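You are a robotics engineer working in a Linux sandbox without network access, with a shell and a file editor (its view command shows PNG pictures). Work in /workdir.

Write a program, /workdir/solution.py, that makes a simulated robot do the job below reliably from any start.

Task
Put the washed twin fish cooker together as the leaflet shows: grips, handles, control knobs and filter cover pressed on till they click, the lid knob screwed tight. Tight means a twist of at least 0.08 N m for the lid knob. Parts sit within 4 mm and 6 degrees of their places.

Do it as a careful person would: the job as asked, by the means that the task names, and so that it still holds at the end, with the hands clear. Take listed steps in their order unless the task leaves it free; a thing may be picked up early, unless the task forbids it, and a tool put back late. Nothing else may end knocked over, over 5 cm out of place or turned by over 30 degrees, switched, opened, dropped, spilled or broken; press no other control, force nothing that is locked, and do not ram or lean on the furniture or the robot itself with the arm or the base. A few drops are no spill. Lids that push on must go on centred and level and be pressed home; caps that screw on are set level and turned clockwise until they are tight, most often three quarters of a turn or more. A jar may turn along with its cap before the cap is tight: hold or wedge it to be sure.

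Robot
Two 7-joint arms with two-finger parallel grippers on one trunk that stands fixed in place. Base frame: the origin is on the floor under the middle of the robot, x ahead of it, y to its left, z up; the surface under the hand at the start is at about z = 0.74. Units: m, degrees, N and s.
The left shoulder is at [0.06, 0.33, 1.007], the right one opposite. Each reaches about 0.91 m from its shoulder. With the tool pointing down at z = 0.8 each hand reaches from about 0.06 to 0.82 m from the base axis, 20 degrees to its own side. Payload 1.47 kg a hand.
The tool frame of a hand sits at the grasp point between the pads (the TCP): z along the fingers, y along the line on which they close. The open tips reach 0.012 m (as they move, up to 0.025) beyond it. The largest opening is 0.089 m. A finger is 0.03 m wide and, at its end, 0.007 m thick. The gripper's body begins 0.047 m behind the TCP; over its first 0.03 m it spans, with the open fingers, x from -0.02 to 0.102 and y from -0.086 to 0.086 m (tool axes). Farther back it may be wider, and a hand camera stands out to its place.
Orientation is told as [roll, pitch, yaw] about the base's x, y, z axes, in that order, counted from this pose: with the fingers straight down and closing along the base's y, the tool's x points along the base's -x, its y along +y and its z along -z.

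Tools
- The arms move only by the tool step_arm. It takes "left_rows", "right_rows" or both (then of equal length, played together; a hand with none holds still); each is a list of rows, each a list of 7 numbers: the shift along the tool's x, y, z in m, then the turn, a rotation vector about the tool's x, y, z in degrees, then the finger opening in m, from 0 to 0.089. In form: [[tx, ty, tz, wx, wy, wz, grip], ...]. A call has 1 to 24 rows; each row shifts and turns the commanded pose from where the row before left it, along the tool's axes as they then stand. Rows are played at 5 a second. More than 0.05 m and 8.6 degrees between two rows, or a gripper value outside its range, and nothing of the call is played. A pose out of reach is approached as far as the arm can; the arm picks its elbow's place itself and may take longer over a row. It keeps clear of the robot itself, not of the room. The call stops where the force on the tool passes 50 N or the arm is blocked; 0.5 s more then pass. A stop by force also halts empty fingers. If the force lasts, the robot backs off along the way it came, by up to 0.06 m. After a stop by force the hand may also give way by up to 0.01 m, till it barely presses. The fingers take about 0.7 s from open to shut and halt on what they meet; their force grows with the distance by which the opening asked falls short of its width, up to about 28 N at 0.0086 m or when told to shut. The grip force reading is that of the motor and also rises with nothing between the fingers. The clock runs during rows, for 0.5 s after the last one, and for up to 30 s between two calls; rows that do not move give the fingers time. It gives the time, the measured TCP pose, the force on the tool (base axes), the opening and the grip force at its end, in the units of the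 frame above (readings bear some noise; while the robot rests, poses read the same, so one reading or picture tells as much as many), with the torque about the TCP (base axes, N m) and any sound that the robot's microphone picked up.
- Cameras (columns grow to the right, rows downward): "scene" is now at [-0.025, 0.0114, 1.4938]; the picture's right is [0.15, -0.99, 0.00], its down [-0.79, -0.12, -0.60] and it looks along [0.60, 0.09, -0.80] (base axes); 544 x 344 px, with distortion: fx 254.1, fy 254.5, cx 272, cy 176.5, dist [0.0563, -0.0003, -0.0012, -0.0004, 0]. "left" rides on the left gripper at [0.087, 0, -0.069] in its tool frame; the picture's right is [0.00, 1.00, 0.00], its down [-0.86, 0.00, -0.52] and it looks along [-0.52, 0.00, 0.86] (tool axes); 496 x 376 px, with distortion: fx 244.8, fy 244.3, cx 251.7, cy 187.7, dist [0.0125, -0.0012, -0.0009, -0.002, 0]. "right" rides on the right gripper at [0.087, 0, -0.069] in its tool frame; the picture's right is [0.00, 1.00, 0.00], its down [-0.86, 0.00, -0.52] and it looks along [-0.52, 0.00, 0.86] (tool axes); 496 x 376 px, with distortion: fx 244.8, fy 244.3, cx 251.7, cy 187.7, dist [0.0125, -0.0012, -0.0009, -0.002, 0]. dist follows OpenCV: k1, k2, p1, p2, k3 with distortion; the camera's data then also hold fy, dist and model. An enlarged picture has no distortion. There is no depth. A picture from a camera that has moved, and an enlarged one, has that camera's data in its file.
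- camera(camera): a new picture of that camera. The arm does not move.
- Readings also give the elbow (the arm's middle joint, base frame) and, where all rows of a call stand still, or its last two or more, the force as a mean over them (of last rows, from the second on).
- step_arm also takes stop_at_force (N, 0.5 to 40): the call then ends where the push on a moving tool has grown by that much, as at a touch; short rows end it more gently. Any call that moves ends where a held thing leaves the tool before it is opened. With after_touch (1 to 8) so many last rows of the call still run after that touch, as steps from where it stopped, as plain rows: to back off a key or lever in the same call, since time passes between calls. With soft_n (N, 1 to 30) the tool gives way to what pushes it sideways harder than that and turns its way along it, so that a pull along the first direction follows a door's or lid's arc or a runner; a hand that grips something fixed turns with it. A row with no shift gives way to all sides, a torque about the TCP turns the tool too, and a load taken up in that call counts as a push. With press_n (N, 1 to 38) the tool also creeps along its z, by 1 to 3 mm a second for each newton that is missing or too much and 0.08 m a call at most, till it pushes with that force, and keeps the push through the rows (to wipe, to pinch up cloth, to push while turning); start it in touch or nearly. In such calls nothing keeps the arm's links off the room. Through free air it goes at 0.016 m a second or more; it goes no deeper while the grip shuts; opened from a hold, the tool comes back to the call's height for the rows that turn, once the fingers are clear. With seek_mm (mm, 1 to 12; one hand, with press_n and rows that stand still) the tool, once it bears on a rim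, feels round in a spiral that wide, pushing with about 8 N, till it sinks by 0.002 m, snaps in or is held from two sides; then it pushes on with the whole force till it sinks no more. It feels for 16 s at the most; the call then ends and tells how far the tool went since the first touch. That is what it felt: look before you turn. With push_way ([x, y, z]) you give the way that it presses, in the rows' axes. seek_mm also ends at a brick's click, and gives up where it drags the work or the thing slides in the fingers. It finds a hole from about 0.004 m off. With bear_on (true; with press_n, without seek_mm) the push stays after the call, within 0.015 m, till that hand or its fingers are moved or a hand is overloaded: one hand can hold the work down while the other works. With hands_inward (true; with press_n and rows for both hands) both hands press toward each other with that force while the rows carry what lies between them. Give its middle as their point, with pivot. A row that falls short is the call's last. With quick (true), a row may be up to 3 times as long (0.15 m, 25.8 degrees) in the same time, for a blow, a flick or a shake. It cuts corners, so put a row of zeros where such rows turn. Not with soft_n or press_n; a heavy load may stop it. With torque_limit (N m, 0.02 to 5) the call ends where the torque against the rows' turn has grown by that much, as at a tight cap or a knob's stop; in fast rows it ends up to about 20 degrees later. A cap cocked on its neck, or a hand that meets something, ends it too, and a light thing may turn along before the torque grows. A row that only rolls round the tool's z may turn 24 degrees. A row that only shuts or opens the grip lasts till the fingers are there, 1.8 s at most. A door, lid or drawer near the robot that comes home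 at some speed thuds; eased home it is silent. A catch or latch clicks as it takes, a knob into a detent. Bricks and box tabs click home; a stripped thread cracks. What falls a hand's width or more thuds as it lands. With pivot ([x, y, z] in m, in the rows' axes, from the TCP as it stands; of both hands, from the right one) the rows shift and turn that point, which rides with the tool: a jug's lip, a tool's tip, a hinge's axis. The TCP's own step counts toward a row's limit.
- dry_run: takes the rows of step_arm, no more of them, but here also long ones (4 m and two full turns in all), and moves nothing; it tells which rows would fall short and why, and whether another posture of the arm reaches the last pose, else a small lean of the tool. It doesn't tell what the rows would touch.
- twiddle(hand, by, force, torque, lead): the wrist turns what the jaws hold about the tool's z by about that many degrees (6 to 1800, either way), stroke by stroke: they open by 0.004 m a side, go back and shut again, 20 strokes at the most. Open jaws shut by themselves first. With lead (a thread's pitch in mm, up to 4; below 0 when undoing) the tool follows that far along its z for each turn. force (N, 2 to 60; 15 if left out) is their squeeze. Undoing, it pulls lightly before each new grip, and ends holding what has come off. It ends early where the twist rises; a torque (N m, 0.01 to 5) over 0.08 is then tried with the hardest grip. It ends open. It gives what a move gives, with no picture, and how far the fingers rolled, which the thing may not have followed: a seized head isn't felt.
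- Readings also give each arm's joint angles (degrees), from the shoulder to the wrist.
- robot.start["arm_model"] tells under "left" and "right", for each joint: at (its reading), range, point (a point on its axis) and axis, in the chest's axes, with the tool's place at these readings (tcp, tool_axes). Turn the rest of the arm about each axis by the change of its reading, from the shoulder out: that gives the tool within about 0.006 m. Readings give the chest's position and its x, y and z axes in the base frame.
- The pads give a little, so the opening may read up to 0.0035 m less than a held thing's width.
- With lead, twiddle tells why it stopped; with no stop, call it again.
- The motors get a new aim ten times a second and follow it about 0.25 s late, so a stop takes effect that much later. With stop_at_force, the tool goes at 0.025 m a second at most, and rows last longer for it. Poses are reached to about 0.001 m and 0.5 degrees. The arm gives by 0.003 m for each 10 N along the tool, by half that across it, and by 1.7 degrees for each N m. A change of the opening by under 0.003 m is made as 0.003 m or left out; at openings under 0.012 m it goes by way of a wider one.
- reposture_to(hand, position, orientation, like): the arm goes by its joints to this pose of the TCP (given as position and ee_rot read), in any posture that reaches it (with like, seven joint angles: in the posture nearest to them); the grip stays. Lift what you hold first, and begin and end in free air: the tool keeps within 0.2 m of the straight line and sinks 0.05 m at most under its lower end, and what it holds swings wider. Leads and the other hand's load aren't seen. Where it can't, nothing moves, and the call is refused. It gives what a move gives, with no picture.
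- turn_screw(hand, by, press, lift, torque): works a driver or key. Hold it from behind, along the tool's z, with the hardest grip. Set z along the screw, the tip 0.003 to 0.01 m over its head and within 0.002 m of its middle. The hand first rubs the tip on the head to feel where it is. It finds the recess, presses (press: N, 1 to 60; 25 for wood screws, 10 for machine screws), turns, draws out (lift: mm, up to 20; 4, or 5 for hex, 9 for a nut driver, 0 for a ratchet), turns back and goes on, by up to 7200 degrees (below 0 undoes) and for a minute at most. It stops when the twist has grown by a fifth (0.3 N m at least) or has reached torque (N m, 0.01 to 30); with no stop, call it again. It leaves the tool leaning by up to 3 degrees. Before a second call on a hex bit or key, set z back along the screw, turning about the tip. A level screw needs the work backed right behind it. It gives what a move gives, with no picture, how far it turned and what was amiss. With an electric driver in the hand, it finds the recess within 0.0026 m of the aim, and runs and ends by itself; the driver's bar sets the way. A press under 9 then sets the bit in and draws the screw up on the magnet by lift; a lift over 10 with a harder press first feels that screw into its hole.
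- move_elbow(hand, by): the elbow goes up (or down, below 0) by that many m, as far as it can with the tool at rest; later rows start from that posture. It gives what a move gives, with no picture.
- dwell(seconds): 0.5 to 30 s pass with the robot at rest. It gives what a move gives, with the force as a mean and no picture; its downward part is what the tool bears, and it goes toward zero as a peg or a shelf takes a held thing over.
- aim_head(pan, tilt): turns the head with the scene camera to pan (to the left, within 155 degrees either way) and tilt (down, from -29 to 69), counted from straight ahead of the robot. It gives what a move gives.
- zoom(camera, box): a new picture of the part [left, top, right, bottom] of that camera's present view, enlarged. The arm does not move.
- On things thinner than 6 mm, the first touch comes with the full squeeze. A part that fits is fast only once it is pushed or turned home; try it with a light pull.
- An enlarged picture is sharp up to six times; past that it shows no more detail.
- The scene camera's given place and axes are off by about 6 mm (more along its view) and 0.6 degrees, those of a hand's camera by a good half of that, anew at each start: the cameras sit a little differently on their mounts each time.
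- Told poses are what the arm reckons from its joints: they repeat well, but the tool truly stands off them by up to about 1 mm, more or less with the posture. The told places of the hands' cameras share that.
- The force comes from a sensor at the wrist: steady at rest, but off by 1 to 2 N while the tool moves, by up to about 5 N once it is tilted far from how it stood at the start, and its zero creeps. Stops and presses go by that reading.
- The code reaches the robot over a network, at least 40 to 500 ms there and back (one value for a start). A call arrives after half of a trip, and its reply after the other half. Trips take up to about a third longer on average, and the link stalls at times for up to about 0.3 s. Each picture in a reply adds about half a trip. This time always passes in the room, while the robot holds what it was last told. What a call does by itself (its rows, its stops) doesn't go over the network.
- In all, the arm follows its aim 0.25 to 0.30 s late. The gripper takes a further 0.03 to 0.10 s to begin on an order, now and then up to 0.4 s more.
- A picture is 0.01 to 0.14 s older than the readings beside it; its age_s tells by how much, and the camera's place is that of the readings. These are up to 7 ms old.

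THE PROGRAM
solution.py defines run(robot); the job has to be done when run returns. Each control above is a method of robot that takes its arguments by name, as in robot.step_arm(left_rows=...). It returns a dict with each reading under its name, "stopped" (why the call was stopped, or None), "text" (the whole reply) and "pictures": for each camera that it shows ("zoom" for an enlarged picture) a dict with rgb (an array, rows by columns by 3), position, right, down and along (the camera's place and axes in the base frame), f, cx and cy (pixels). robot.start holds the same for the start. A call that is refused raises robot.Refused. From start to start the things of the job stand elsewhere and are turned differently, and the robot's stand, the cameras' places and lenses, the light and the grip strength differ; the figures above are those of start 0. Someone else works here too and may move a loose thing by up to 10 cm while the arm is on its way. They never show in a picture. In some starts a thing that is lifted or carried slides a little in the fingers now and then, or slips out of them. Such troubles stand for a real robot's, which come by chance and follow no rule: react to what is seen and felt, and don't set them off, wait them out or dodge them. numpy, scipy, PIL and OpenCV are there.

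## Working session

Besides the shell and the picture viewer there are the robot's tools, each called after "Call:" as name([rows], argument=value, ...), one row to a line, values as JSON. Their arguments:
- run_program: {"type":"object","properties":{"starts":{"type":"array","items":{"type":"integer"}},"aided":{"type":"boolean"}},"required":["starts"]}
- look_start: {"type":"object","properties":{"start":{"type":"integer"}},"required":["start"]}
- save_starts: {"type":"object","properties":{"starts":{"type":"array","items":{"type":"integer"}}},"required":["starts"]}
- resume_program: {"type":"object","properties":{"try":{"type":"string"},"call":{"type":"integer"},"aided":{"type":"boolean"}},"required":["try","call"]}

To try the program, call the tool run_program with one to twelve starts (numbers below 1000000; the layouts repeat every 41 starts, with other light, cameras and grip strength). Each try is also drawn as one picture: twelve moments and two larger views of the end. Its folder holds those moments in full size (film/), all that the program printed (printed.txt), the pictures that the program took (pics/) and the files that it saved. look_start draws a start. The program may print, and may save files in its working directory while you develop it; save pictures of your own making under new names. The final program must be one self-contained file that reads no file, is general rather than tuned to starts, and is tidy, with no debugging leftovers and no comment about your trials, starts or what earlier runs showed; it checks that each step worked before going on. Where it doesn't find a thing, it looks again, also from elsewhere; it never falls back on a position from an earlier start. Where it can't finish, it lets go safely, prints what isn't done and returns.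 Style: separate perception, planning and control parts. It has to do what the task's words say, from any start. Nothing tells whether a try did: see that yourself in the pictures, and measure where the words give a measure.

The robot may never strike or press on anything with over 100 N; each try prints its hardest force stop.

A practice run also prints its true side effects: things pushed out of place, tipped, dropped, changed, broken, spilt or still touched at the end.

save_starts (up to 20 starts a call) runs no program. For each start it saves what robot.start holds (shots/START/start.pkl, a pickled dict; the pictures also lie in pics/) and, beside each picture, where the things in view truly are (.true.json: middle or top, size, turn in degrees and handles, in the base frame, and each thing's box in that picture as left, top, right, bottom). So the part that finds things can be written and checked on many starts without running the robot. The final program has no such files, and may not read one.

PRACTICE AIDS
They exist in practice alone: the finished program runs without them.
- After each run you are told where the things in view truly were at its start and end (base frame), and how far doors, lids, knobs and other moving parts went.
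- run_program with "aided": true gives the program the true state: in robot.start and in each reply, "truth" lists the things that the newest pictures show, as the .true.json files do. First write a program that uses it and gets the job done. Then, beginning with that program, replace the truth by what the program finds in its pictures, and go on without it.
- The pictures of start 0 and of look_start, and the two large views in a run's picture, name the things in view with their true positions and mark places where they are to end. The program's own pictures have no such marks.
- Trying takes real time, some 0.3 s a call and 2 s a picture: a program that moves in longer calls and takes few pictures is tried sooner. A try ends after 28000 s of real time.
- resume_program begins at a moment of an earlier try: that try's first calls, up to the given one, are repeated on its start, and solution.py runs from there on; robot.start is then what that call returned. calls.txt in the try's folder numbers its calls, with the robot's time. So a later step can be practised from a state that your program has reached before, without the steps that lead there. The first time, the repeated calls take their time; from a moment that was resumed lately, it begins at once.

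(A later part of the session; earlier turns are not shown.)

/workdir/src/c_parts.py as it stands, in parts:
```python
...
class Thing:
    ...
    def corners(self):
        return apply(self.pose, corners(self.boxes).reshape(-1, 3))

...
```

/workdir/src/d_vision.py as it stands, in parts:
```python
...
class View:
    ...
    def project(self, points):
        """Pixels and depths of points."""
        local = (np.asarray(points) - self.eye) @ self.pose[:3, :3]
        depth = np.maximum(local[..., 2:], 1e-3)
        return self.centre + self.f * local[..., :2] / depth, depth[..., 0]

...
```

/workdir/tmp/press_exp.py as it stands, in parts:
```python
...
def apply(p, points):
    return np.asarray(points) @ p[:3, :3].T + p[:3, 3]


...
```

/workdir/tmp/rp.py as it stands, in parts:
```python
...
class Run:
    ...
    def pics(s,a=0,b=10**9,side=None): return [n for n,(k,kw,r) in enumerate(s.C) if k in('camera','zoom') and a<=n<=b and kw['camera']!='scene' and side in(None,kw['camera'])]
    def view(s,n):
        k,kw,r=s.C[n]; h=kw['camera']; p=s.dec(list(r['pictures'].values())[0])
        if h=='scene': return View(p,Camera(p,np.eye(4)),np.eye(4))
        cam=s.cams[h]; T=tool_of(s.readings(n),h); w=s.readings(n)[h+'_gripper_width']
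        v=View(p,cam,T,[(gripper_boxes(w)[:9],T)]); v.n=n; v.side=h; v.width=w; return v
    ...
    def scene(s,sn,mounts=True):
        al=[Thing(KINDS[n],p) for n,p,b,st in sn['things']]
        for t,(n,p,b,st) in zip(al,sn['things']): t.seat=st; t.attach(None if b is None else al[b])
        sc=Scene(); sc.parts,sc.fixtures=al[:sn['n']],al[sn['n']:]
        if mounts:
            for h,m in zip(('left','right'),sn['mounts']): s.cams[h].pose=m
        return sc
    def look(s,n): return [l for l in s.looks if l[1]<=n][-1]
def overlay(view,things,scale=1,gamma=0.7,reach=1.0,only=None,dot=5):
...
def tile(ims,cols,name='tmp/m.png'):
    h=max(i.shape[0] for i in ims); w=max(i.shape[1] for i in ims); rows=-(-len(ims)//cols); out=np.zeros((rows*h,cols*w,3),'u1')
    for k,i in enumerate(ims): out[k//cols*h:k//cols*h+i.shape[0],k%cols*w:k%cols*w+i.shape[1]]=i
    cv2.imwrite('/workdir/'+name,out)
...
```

```bash
cd /workdir/tmp && cat ed.py && cat > bl.py <<'EOF'
from rp import *
ims=[]
for r,n in (('030_start54',522),('030_start57',461),('030_start51',183),('030_start54',30)):
    R=Run(r); R.scene(R.look(max(n,100))[3]); n=R.pics(n)[0]; v=R.view(n); im=overlay(v,[],1.3)
    for boxes,place in v.blockers:
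        for px,d in zip(*v.project(apply(place,corners(boxes)))):
            if d.min()>0.005: cv2.polylines(im,[cv2.convexHull(((px+.5)*1.3).astype(np.int32))],True,(0,255,255),1)
    cv2.putText(im,f'{v.width*1000:.0f}',(4,16),0,0.6,(0,255,255),2); ims.append(im)
tile(ims,2)
EOF
python bl.py
```

```text
import re,os
os.chdir('/workdir/src')
F={f[0]:f for f in os.listdir('.') if f.endswith('.py')}
def sub(k,old,new):
    s=open(F[k]).read(); assert s.count(old)==1,(k,s.count(old),old); open(F[k],'w').write(s.replace(old,new))
def fn(k,name,new):
    """replace a function / method ('Class.name' or 'name'); new='' deletes it"""
    s=open(F[k]).read(); start=0; ind=''
    if '.' in name:
        c,name=name.split('.'); start=re.search(rf'^class {c}\b',s,re.M).start(); ind='    '
    m=re.compile(rf'^{ind}(@[^\n]*\n{ind})?(def|class) {name}\b.*?(?=^{ind}\S|^\S|\Z)',re.S|re.M).search(s,start); assert m,(k,name)
    old=m.group(0); tail=old[len(old.rstrip('\n')):]
    open(F[k],'w').write(s[:m.start()]+(new.strip('\n')+tail if new else '')+s[m.end():])
```

View /workdir/tmp/m.png

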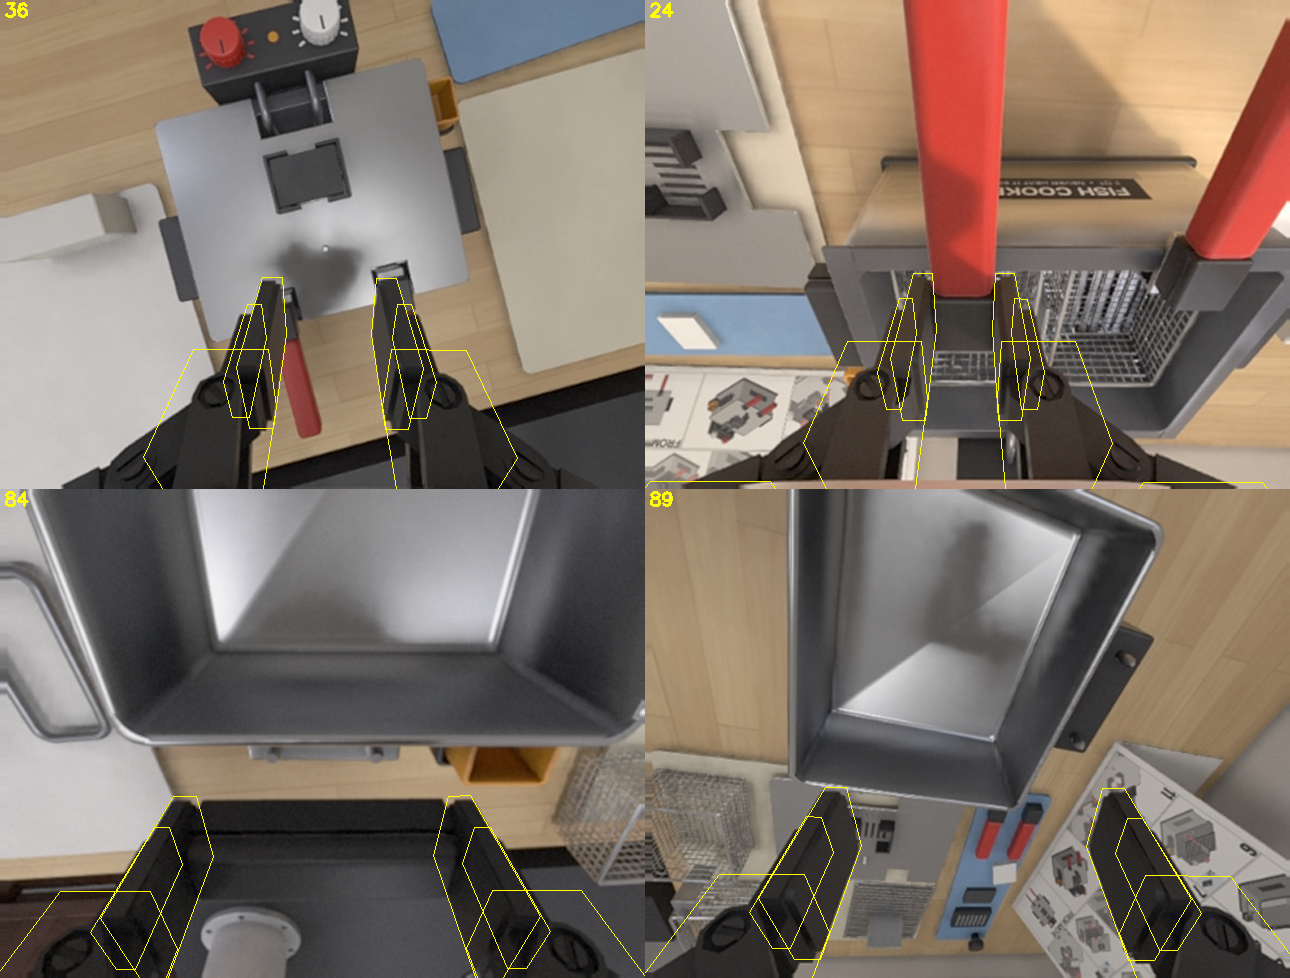

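```bash
cd /workdir && ls && wc -l src/*
```

```text
__pycache__
ba.py
build.py
dev.py
devhooks.py
devlib.py
devshapes.py
dimfit.py
lab.py
lg.sh
montage.py
old
ortho.py
pics
rect.py
runs
shots
shw.py
solution.py
src
start0
tmp
   154 src/a_geometry.py
   105 src/b_shape.py
   418 src/c_parts.py
   281 src/d_vision.py
   264 src/e_search.py
   156 src/f_arm.py
   420 src/g_plan.py
   162 src/h_control.py
   480 src/i_job.py
  2440 total
```

```bash
cd /workdir && cat src/i_job.py
```

```text
# ======================================================================================
# The job
# ======================================================================================


class Crew:
    """The two hands, what is known of the room, and moves along planned routes."""

    def __init__(self, robot):
        self.link, self.scene = Link(robot), Scene()
        self.left = Hand(self.link, "left", (0, 15, -15), (0.41, 0.29, 0.15), 20)
        self.right = Hand(self.link, "right", (30, 44, 17), (0.44, 0.09, 0.55), 90)
        self.planner = Planner(self.scene, [self.left, self.right])

    def route(self, hand, goal):
        router = self.planner.router(hand)
        legs = router.route(hand.joints, hand.pose, goal) or router.detour(hand.joints, hand.pose, goal)
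        if not legs:
            raise Setback(f"the {hand.side} hand has no safe route")
        return legs

    def go(self, hand, goal):
        hand.travel(self.route(hand, goal))

    def carry(self, hand, goal):
        """Takes a load to the goal, and feels its way down."""
        *before, descent = self.route(hand, goal)
        hand.travel(before)
        if hand.follow(descent.tools, GENTLE, stop_at_force=6):
            raise Setback(f"the {hand.load.kind.name} met something on its way down")

    def park(self, hand):
        if not alike(hand.pose, hand.home, 0.01, 5):
            self.go(hand, hand.home)

    def make_way_for(self, hand):
        self.park(self.planner.other(hand))


class Lookout:
    """Takes the cameras to where they can see, and keeps the scene up to date."""

    EYES = {"right": [(0.70, -0.04), (0.68, -0.30), (0.42, -0.26)],
            "left": [(0.42, 0.04), (0.62, 0.25), (0.38, 0.50), (0.60, 0.64), (0.44, 0.78)]}
    EYE_HEIGHT = 1.19
    AREA = (0.1, -0.65), (1.0, 1.05)

    def __init__(self, crew):
        self.crew, self.scene = crew, crew.scene
        self.sought = set()

    def head_view(self, picture=None):
        picture = picture or self.crew.link.picture("scene")
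        return View(picture, Camera(picture, np.eye(4)), np.eye(4))

    def find_table(self):
        views = [self.head_view(self.crew.link.readings["pictures"]["scene"])]
        for pan in (0, -20, 20, 0):
            self.scene.find([TABLE], views, (0, -1), (1.4, 1.4), 6 * MM)
            for table in self.scene.all(TABLE):
                for kind in (WALL, UNSEEN):
                    self.scene.fixtures.append(Thing(kind, table.pose))
                    self.scene.fixtures[-1].attach(table)
                return
            self.crew.link.call("aim_head", pan=pan, tilt=50)
            views.append(self.head_view())
        raise Setback("the table can't be made out")

    def put_eye(self, hand, eye):
        """Takes the hand's camera to a point or near it, looking straight down. Tells whether it can get there."""
        router, inward = self.crew.planner.router(hand), np.array([0, -np.sign(eye[1]), 0])
        for point in eye + np.outer((0, 0.05, 0.1, 0.16), inward):
            tool = hand.arm.facing_out(point, 28)
            tool = shifted(tool, point - apply(tool, hand.camera.pose[:3, 3]))
            legs = router.clearance(tool, 0.04)[0] > 0.03 and router.route(hand.joints, hand.pose, tool)
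            if legs:
                hand.travel(legs)
                return True
        return False

    def view_from(self, hand, eye):
        """A whole and an enlarged view straight down from a point, if the hand's camera can get there."""
        middle = eye * (1, 1, 0) + TABLE_TOP * UP + 0.19 * np.array([(1, 0, 0), (-1, 0, 0)])
        return [hand.look(), hand.look(middle)] if self.put_eye(hand, eye) else []

    def sweep(self, shift=(0, 0, 0)):
        """Views of the whole table."""
        views = []
        for hand in (self.crew.right, self.crew.left):
            self.crew.make_way_for(hand)
            for eye in self.EYES[hand.side]:
                views += self.view_from(hand, np.array([*eye, self.EYE_HEIGHT]) + shift)
        return views

    def survey(self):
        """Finds everything on the table and calibrates the hands' cameras on it."""
        scene, views = self.scene, []
        self.find_table()
        for shift in ((0, 0, 0), (-0.05, 0.06, -0.06), (0.04, 0.1, -0.04)):
            views += self.sweep(shift)
            for hand in self.crew.planner.hands:
                calibrate_on_fingers(hand.camera, [view for view in views if view.camera is hand.camera and view.whole])
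            for view in views:
                view.place()
            scene.survey_table([view for view in views if view.whole])
            scene.find(PARTS, views, *self.AREA, 3 * MM)
            if all(len(scene.all(kind)) == kind.count for kind in PARTS):
                break
        if not scene.all(HOUSING):
            raise Setback("the housing can't be found")
        overview = [view for view in views if view.whole] + [self.head_view()]
        scene.find([WIDE_MAT, NARROW_MAT], overview, (0, -0.8), (1.1, 1.2), 5 * MM)
        scene.find([LEAFLET], overview, (0.55, -0.8), (1.3, 1.2), 5 * MM)
        scene.fixtures = [thing for thing in scene.fixtures if thing.kind is not UNSEEN]
        self.calibrate(views)
        scene.fixtures += [Thing(STAND, heater.pose) for heater in scene.all(HEATER)]

    def calibrate(self, views):
        """Adds views of the housing from all round, and fits the cameras along with the parts."""
        scene, hand, housing = self.scene, self.crew.left, self.scene.all(HOUSING)[0]
        for spin in (-120, -40, 40, 120):
            self.crew.go(hand, hand.arm.facing_out(housing.pose[:3, 3] + 0.26 * UP, 8, spin))
            views.append(hand.look())
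        scene.calibrate(views)
        scene.survey_table([view for view in views if view.whole])

    def check_on(self, hand, thing):
        """Looks for a thing from where the hand is, then from higher up, then all over the table."""
        enough = Scene.LIKELY if thing in self.sought or thing.kind is HOUSING else Scene.SURE
        score = self.scene.refind(thing, [hand.look(), hand.look(thing.corners)], 0.12)
        if score < enough and not hand.load:
            eye = np.r_[thing.middle[:2], self.EYE_HEIGHT - 0.06]
            views = self.view_from(hand, eye + 0.05 * unit((hand.arm.shoulder - eye) * (1, 1, 0)))
            score = self.scene.refind(thing, views, 0.2) if views else score
            if score < Scene.SURE:
                score = self.scene.refind(thing, self.sweep(), 0.6)
            self.sought.add(thing)
        if score < Scene.LIKELY:
            raise Setback(f"the {thing.kind.name} can't be found")
        return score

    def oversee(self, hand, thing):
        """Measures the cooker from above, with what lies loose in it and the given part. Tells whether that shows."""
        cooker = thing.stack[0]
        parts = [part for part in self.scene.parts if part.borne_by([cooker])]
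        points = np.vstack([part.corners for part in parts])
        if not self.put_eye(hand, np.r_[(points.min(0) + points.max(0))[:2] / 2, TABLE_TOP + 0.42]):
            self.crew.park(hand)
        views = [hand.look(points)]
        if not self.scene.gauge(cooker, views):
            self.check_on(hand, cooker)
            views = [hand.look()]
        if thing is not cooker and thing.kind not in BULKY:
            views.append(hand.look(thing.corners))
        chosen = [part for part in parts if part.kind in FLOATING or part in thing.stack[1:]]
        shown = {part: self.scene.gauge(part, views) for part in sorted(chosen, key=lambda part: len(part.stack))}
        return shown.get(thing, True)


class Fitter:
    """Takes the parts to their seats and fastens them."""

    SAG = 2
    PROBES = np.vstack([np.zeros((2, 2)), circle(1.4, count=6)[[0, 3, 1, 4, 2, 5]]]) * MM

    def __init__(self, crew, lookout):
        self.crew, self.lookout, self.scene, self.planner = crew, lookout, crew.scene, crew.planner
        self.mounted, self.clicked_on, self.doubted, self.fallback = [], [], set(), None

    def mount(self, step):
        """Does one step of the leaflet, with whichever of the like parts is nearest and gives least trouble."""
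        base = [thing for thing in self.scene.all(HOUSING) + self.mounted if thing.kind is step.base][step.which]
        troubles = {thing: 0 for thing in self.scene.all(step.part) if thing not in self.mounted}
        if not troubles:
            raise Setback(f"the {step.part.name} can't be found")
        moves, shoulder = 0, self.crew.left.arm.shoulder
        while not any(thing in self.mounted for thing in troubles):
            thing = min(troubles, key=lambda thing: np.linalg.norm(thing.middle - shoulder) + troubles[thing] // 2)
            if moves > 9:
                raise Setback(f"the {thing.kind.name} doesn't get to its seat")
            try:
                moves += self.advance(thing, step, base, moves < 2)
            except Setback:
                troubles[thing] += 1
                self.recover()
                if sum(troubles.values()) > 7:
                    raise
                self.look_again(thing, base)
        with contextlib.suppress(Setback):
            self.true_up()

    def advance(self, thing, step, base, choosy):
        """Makes one transfer, unless the thing isn't where the plan has it."""
        seat = base.pose @ pose(np.array(step.seat) * MM)
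        plan = self.planner.transfer(thing, step, seat, choosy)
        thing.seat = inverse(base.pose) @ raised(plan.place, -step.drop * MM)
        if not self.take(plan, thing):
            return 0.3
        if plan.taken_by:
            plan = self.pass_on(plan, thing, step, seat)
        if plan.final:
            self.install(plan, thing, step, base)
        else:
            self.put_down(plan, thing)
        return 1

    def recover(self):
        """Leaves both hands empty, with what they held back where it came from or else on what is below."""
        for hand in self.planner.hands:
            if hand.load and self.holds(self.fallback):
                try:
                    self.put_down(self.fallback, hand.load)
                except Setback:
                    if hand.load and self.holds(self.fallback):
                        with contextlib.suppress(Setback):
                            hand.move(raised(hand.pose, TABLE_TOP - hand.load.corners[:, 2].min()), GENTLE, stop_at_force=4)
            if hand.load or hand.opening < hand.width - 2 * MM:
                hand.hold(None)
                hand.grip(hand.width + 0.008)

    def look_again(self, thing, base):
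        """Finds the cooker and a loose thing anew."""
        with contextlib.suppress(Setback):
            self.crew.make_way_for(self.crew.left)
            self.lookout.oversee(self.crew.left, base)
        if thing.base is None:
            hand = min(self.planner.hands, key=lambda hand: np.linalg.norm(thing.middle - hand.arm.shoulder))
            with contextlib.suppress(Setback):
                self.crew.make_way_for(hand)
                self.lookout.put_eye(hand, np.r_[thing.middle[:2], 1.13])
                self.lookout.check_on(hand, thing)

    @staticmethod
    def holds(plan):
        """Whether the fingers are as far apart as the grasp is wide."""
        return -min(4 * MM, plan.grasp.width / 2) < plan.hand.width - plan.grasp.width < 3 * MM

    def take(self, plan, thing):
        """Grips the thing. False if it isn't where the plan has it."""
        hand, planned = plan.hand, thing.pose
        hover = plan.grasp.hold @ pose((0, 0, -Planner.HOVER))
        self.crew.make_way_for(hand)
        if hand.pose[2, 3] > 0.95:
            hand.grip(plan.opening)
        self.crew.go(hand, planned @ hover)
        hand.grip(plan.opening)
        self.lookout.check_on(hand, thing)
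        if not (alike(thing.pose, planned, 5 * MM, 8) and alike(hand.pose, planned @ hover, 0.01, 5)):
            return False
        hand.move(thing.pose @ hover)
        self.close_on(plan, thing)
        self.fallback = Transfer(hand, plan.grasp, plan.opening, thing.pose)
        if plan.grasp.pinch.slant:
            thing.pose = thing.pose @ about_flange(plan.grasp, self.SAG)
        return True

    def close_on(self, plan, thing):
        hand, goal = plan.hand, thing.pose @ plan.grasp.hold
        hand.move(goal, GENTLE, stop_at_force=6)
        if alike(hand.pose, goal, 3 * MM, 3):
            hand.grip(0)
            if self.holds(plan):
                return hand.hold(thing)
            hand.grip(plan.opening)
        thing.failed.append(plan.grasp.hold)
        raise Setback(f"the fingers missed the {thing.kind.name}")

    def check_load(self, plan, *views):
        """Checks that the hand still holds its load, and measures how it sits in the fingers."""
        if not self.holds(plan):
            raise Setback(f"the {plan.hand.load.kind.name} has slipped")
        self.scene.gauge_load(plan.hand, views)

    def release(self, plan, thing, base=None):
        hand = plan.hand
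        hand.grip(min(plan.opening, plan.grasp.width + 8 * MM))
        hand.hold(None)
        thing.attach(base)
        hand.back_off(Planner.HOVER)

    def put_down(self, plan, thing):
        hand = plan.hand
        self.crew.carry(hand, raised(plan.place, 0.02) @ inverse(thing.offset))
        self.check_load(plan, hand.look(thing.corners))
        hand.move(raised(plan.place, 0.012) @ inverse(thing.offset), GENTLE, stop_at_force=5)
        if not hand.move(raised(hand.pose, -0.025), CREEP, stop_at_force=4):
            raise Setback(f"nothing bears the {thing.kind.name}")
        self.release(plan, thing)
        thing.pose = pose((*thing.pose[:2, 3], plan.place[2, 3]), plan.place[:3, :3])
        thing.failed.clear()

    def pass_on(self, plan, thing, step, seat):
        """Passes the thing to the other hand. Returns that hand's transfer."""
        giver, taker, take = plan.hand, self.planner.other(plan.hand), plan.taken_by
        taking = Transfer(taker, take, take.width + 0.012, plan.place)
        self.crew.go(giver, plan.place @ inverse(thing.offset))
        self.check_load(plan, giver.look(thing.corners))
        taker.grip(taking.opening)
        for back in (0.1, Planner.HOVER):
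            self.crew.go(taker, thing.pose @ take.hold @ pose((0, 0, -back)))
            view = taker.look(thing.corners)
            view.blockers.append((gripper_boxes(giver.width), giver.pose))
            fit({thing: doubt(2, 2, 2, 2)}, [view], self.scene.parts, WIDE)
        taker.move(thing.pose @ take.hold @ pose((0, 0, -Planner.HOVER)))
        self.close_on(taking, thing)
        giver.grip(plan.grasp.width + 0.012)
        giver.hold(None)
        giver.back_off(0.1)
        self.crew.park(giver)
        picks = [(0, take, taking.opening)]
        self.fallback = self.planner.standing(taker, thing, picks, step, self.planner.seatings(thing, step, seat))
        if not self.fallback:
            raise Setback(f"there is no room to stand the {thing.kind.name}")
        return self.fallback

    def install(self, plan, thing, step, base):
        self.crew.link.clicked = False
        self.bring(plan, thing, step, base)
        (self.sink if plan.grasp.pinch.slant else self.land)(plan, thing, step, base)
        if step.joint == SCREWS:
            self.screw(plan, thing, base)
        for force in (24, 28):
            if step.joint == CLICKS and not self.crew.link.clicked:
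                plan.hand.press(force)
        self.release(plan, thing, base)
        if step.joint == CLICKS and not self.crew.link.clicked:
            self.push_home(plan, thing, base)
        self.inspect(plan.hand, thing, step)
        self.mounted.append(thing)
        if step.joint == CLICKS:
            self.clicked_on.append(thing)

    def aim(self, plan, thing, base, height):
        """Looks at the held thing and, unless that hides it, at its base.

        Returns the tool's pose that has the thing at a height over its seat, and whether the base is in doubt.
        """
        views = [plan.hand.look(np.vstack([base.corners, thing.corners]))]
        if thing.kind.pointer:
            views.append(plan.hand.look(thing.corners))
        self.check_load(plan, *views)
        missed = thing.kind not in BULKY and not self.scene.gauge(base, views)
        return raised(base.pose @ thing.seat, height) @ inverse(thing.offset), missed

    def bring(self, plan, thing, step, base):
        """Carries the thing to just over its seat."""
        hand, height = plan.hand, step.hover + step.drop * MM
        goal = raised(base.pose @ thing.seat, height) @ inverse(thing.offset)
        for _ in range(3):
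            *before, descent = self.crew.route(hand, goal)
            hand.travel(before)
            planned, (goal, missed) = goal, self.aim(plan, thing, base, height)
            if missed and thing not in self.doubted:
                self.doubted.add(thing)
                raise Setback(f"the {base.kind.name} isn't where it was")
            if alike(goal, planned, 0.01, 6):
                break
        path = goal @ inverse(planned) @ descent.tools
        hand.move(path[0])
        if hand.follow(path, GENTLE, stop_at_force=6):
            raise Setback(f"the {thing.kind.name} met something on its way in")

    def land(self, plan, thing, step, base):
        """Lines the thing up and lowers it into its seat. A floating base would follow a search, so it is probed."""
        hand, firm = plan.hand, base.kind not in FLOATING
        for probe in self.PROBES[:4] if firm else self.PROBES:
            for _ in range(3):
                goal = shifted(self.aim(plan, thing, base, step.hover + step.drop * MM)[0], (*probe, 0))
                settled = alike(hand.pose, goal, 1.5 * MM, 1)
                hand.move(goal, GENTLE, stop_at_force=6)
                if settled:
                    break
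            if self.lower(hand, thing, step, base, 4, firm):
                return
        raise Setback(f"the {thing.kind.name} doesn't go in")

    def sink(self, plan, thing, step, base):
        """Rolls a slanted pinch upright, with the thing partly in its base, and lowers it the rest of the way."""
        hand, place = plan.hand, thing.pose
        holds = place @ rolled_holds(plan.grasp)
        hand.follow(holds, GENTLE)
        thing.pose = place
        if not any(self.lower(hand, thing, step, base, 7, True) for _ in range(3)):
            hand.follow(holds[::-1], GENTLE)
            thing.pose = place
            raise Setback(f"the {thing.kind.name} doesn't go in")

    def lower(self, hand, thing, step, base, force, search):
        """Lowers the thing till it bears. Unless it has passed the entry of its seat, lifts it again and says so."""
        def height():
            return thing.pose[2, 3] - (base.pose @ thing.seat)[2, 3]

        inside = (step.entry - max(2, 0.35 * (step.entry - step.drop))) * MM
        bears = hand.move(raised(hand.pose, -height() - 0.012), CREEP, stop_at_force=force)
        if search and height() > inside:
            hand.press(8, 0, seek_mm=5)
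        if bears and height() < inside:
            return True
        hand.move(raised(hand.pose, step.hover + step.drop * MM - height()), GENTLE)
        return False

    def true_up(self):
        """Shifts the parts that lie loose in the cooker to the middles of their seats, as far as they can be gripped."""
        for part in self.mounted:
            group = [part] + [thing for thing in self.clicked_on if thing.base is part]
            for slack in (1.5, 1.9, 2.3) if part.kind in FLOATING else ():
                if all(alike(thing.pose, thing.due, slack * MM, slack) for thing in group):
                    break
                way = None if self.laden(part) else self.planner.regrip(group)
                if way:
                    self.shift(part, *way)

    def laden(self, part):
        """Whether a part that was set on later keeps this one from being shifted."""
        later = self.mounted[self.mounted.index(part) + 1:]
        return part.kind in (POT, GUARD) and any(thing.kind is BASKET for thing in later)

    def shift(self, part, thing, hold, opening):
        """Grips a thing that is the part or is fast on it, and slides it to where it is due."""
        hand = self.crew.left
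        hand.grip(opening)
        self.crew.go(hand, thing.pose @ hold @ pose((0, 0, -Planner.HOVER)))
        if not hand.move(thing.pose @ hold, GENTLE, stop_at_force=5):
            hand.grip(0)
            before = hand.pose
            hand.move(thing.due @ inverse(thing.pose) @ before, CREEP, stop_at_force=9)
            part.pose = hand.pose @ inverse(before) @ part.pose
            hand.grip(opening)
        hand.back_off(Planner.HOVER)
        self.lookout.oversee(hand, thing)

    def push_home(self, plan, thing, base):
        """Presses a thing that sits on its seat with the fingertips, till it clicks."""
        hand, pinch = plan.hand, plan.grasp.pinch
        top = apply(base.pose @ thing.seat, (np.array(pinch.centre) + pinch.height / 2 * UP) * MM)
        tool = pose(top, hand.pose[:3, :3]) @ pose((0, 0, -tip_reach(0)))
        hand.grip(0)
        hand.move(raised(tool, 0.015))
        hand.move(raised(tool, -0.003), CREEP, stop_at_force=4)
        for force in (28, 36):
            if not self.crew.link.clicked:
                hand.press(force)
        hand.move(raised(tool, Planner.HOVER))
        if not self.crew.link.clicked:
            thing.attach(None)
            raise Setback(f"the {thing.kind.name} doesn't click")

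    def screw(self, plan, thing, base):
        """Turns the thing clockwise till it is tight and down on its seat."""
        hand = plan.hand
        hand.press(4)
        tight = any(hand.twiddle(720, 0.13, 1.0) for _ in range(4))
        if not tight or thing.pose[2, 3] - (base.pose @ thing.seat)[2, 3] > 2.5 * MM:
            raise Setback(f"the {thing.kind.name} doesn't get tight on its seat")

    def inspect(self, hand, thing, step):
        """Checks that the thing that has been let go sits in its seat."""
        thing.offset = thing.seat = pose(np.array(step.seat) * MM)
        shows = self.lookout.oversee(hand, thing)
        if step.joint == RESTS and not (shows and alike(thing.offset, thing.seat, 8 * MM, 8)):
            thing.attach(None)
            raise Setback(f"the {thing.kind.name} doesn't sit in its seat")


def run(robot):
    crew = Crew(robot)
    lookout = Lookout(crew)
    fitter = Fitter(crew, lookout)
    try:
        lookout.survey()
        for step in STEPS:
            fitter.mount(step)
    except (Setback, robot.Refused) as trouble:
        fitter.recover()
        print(f"Stopped: {trouble}. Not mounted:", ", ".join(step.part.name for step in STEPS[len(fitter.mounted):]))
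    for hand in (crew.left, crew.right):
        with contextlib.suppress(Setback):
            crew.park(hand)
```

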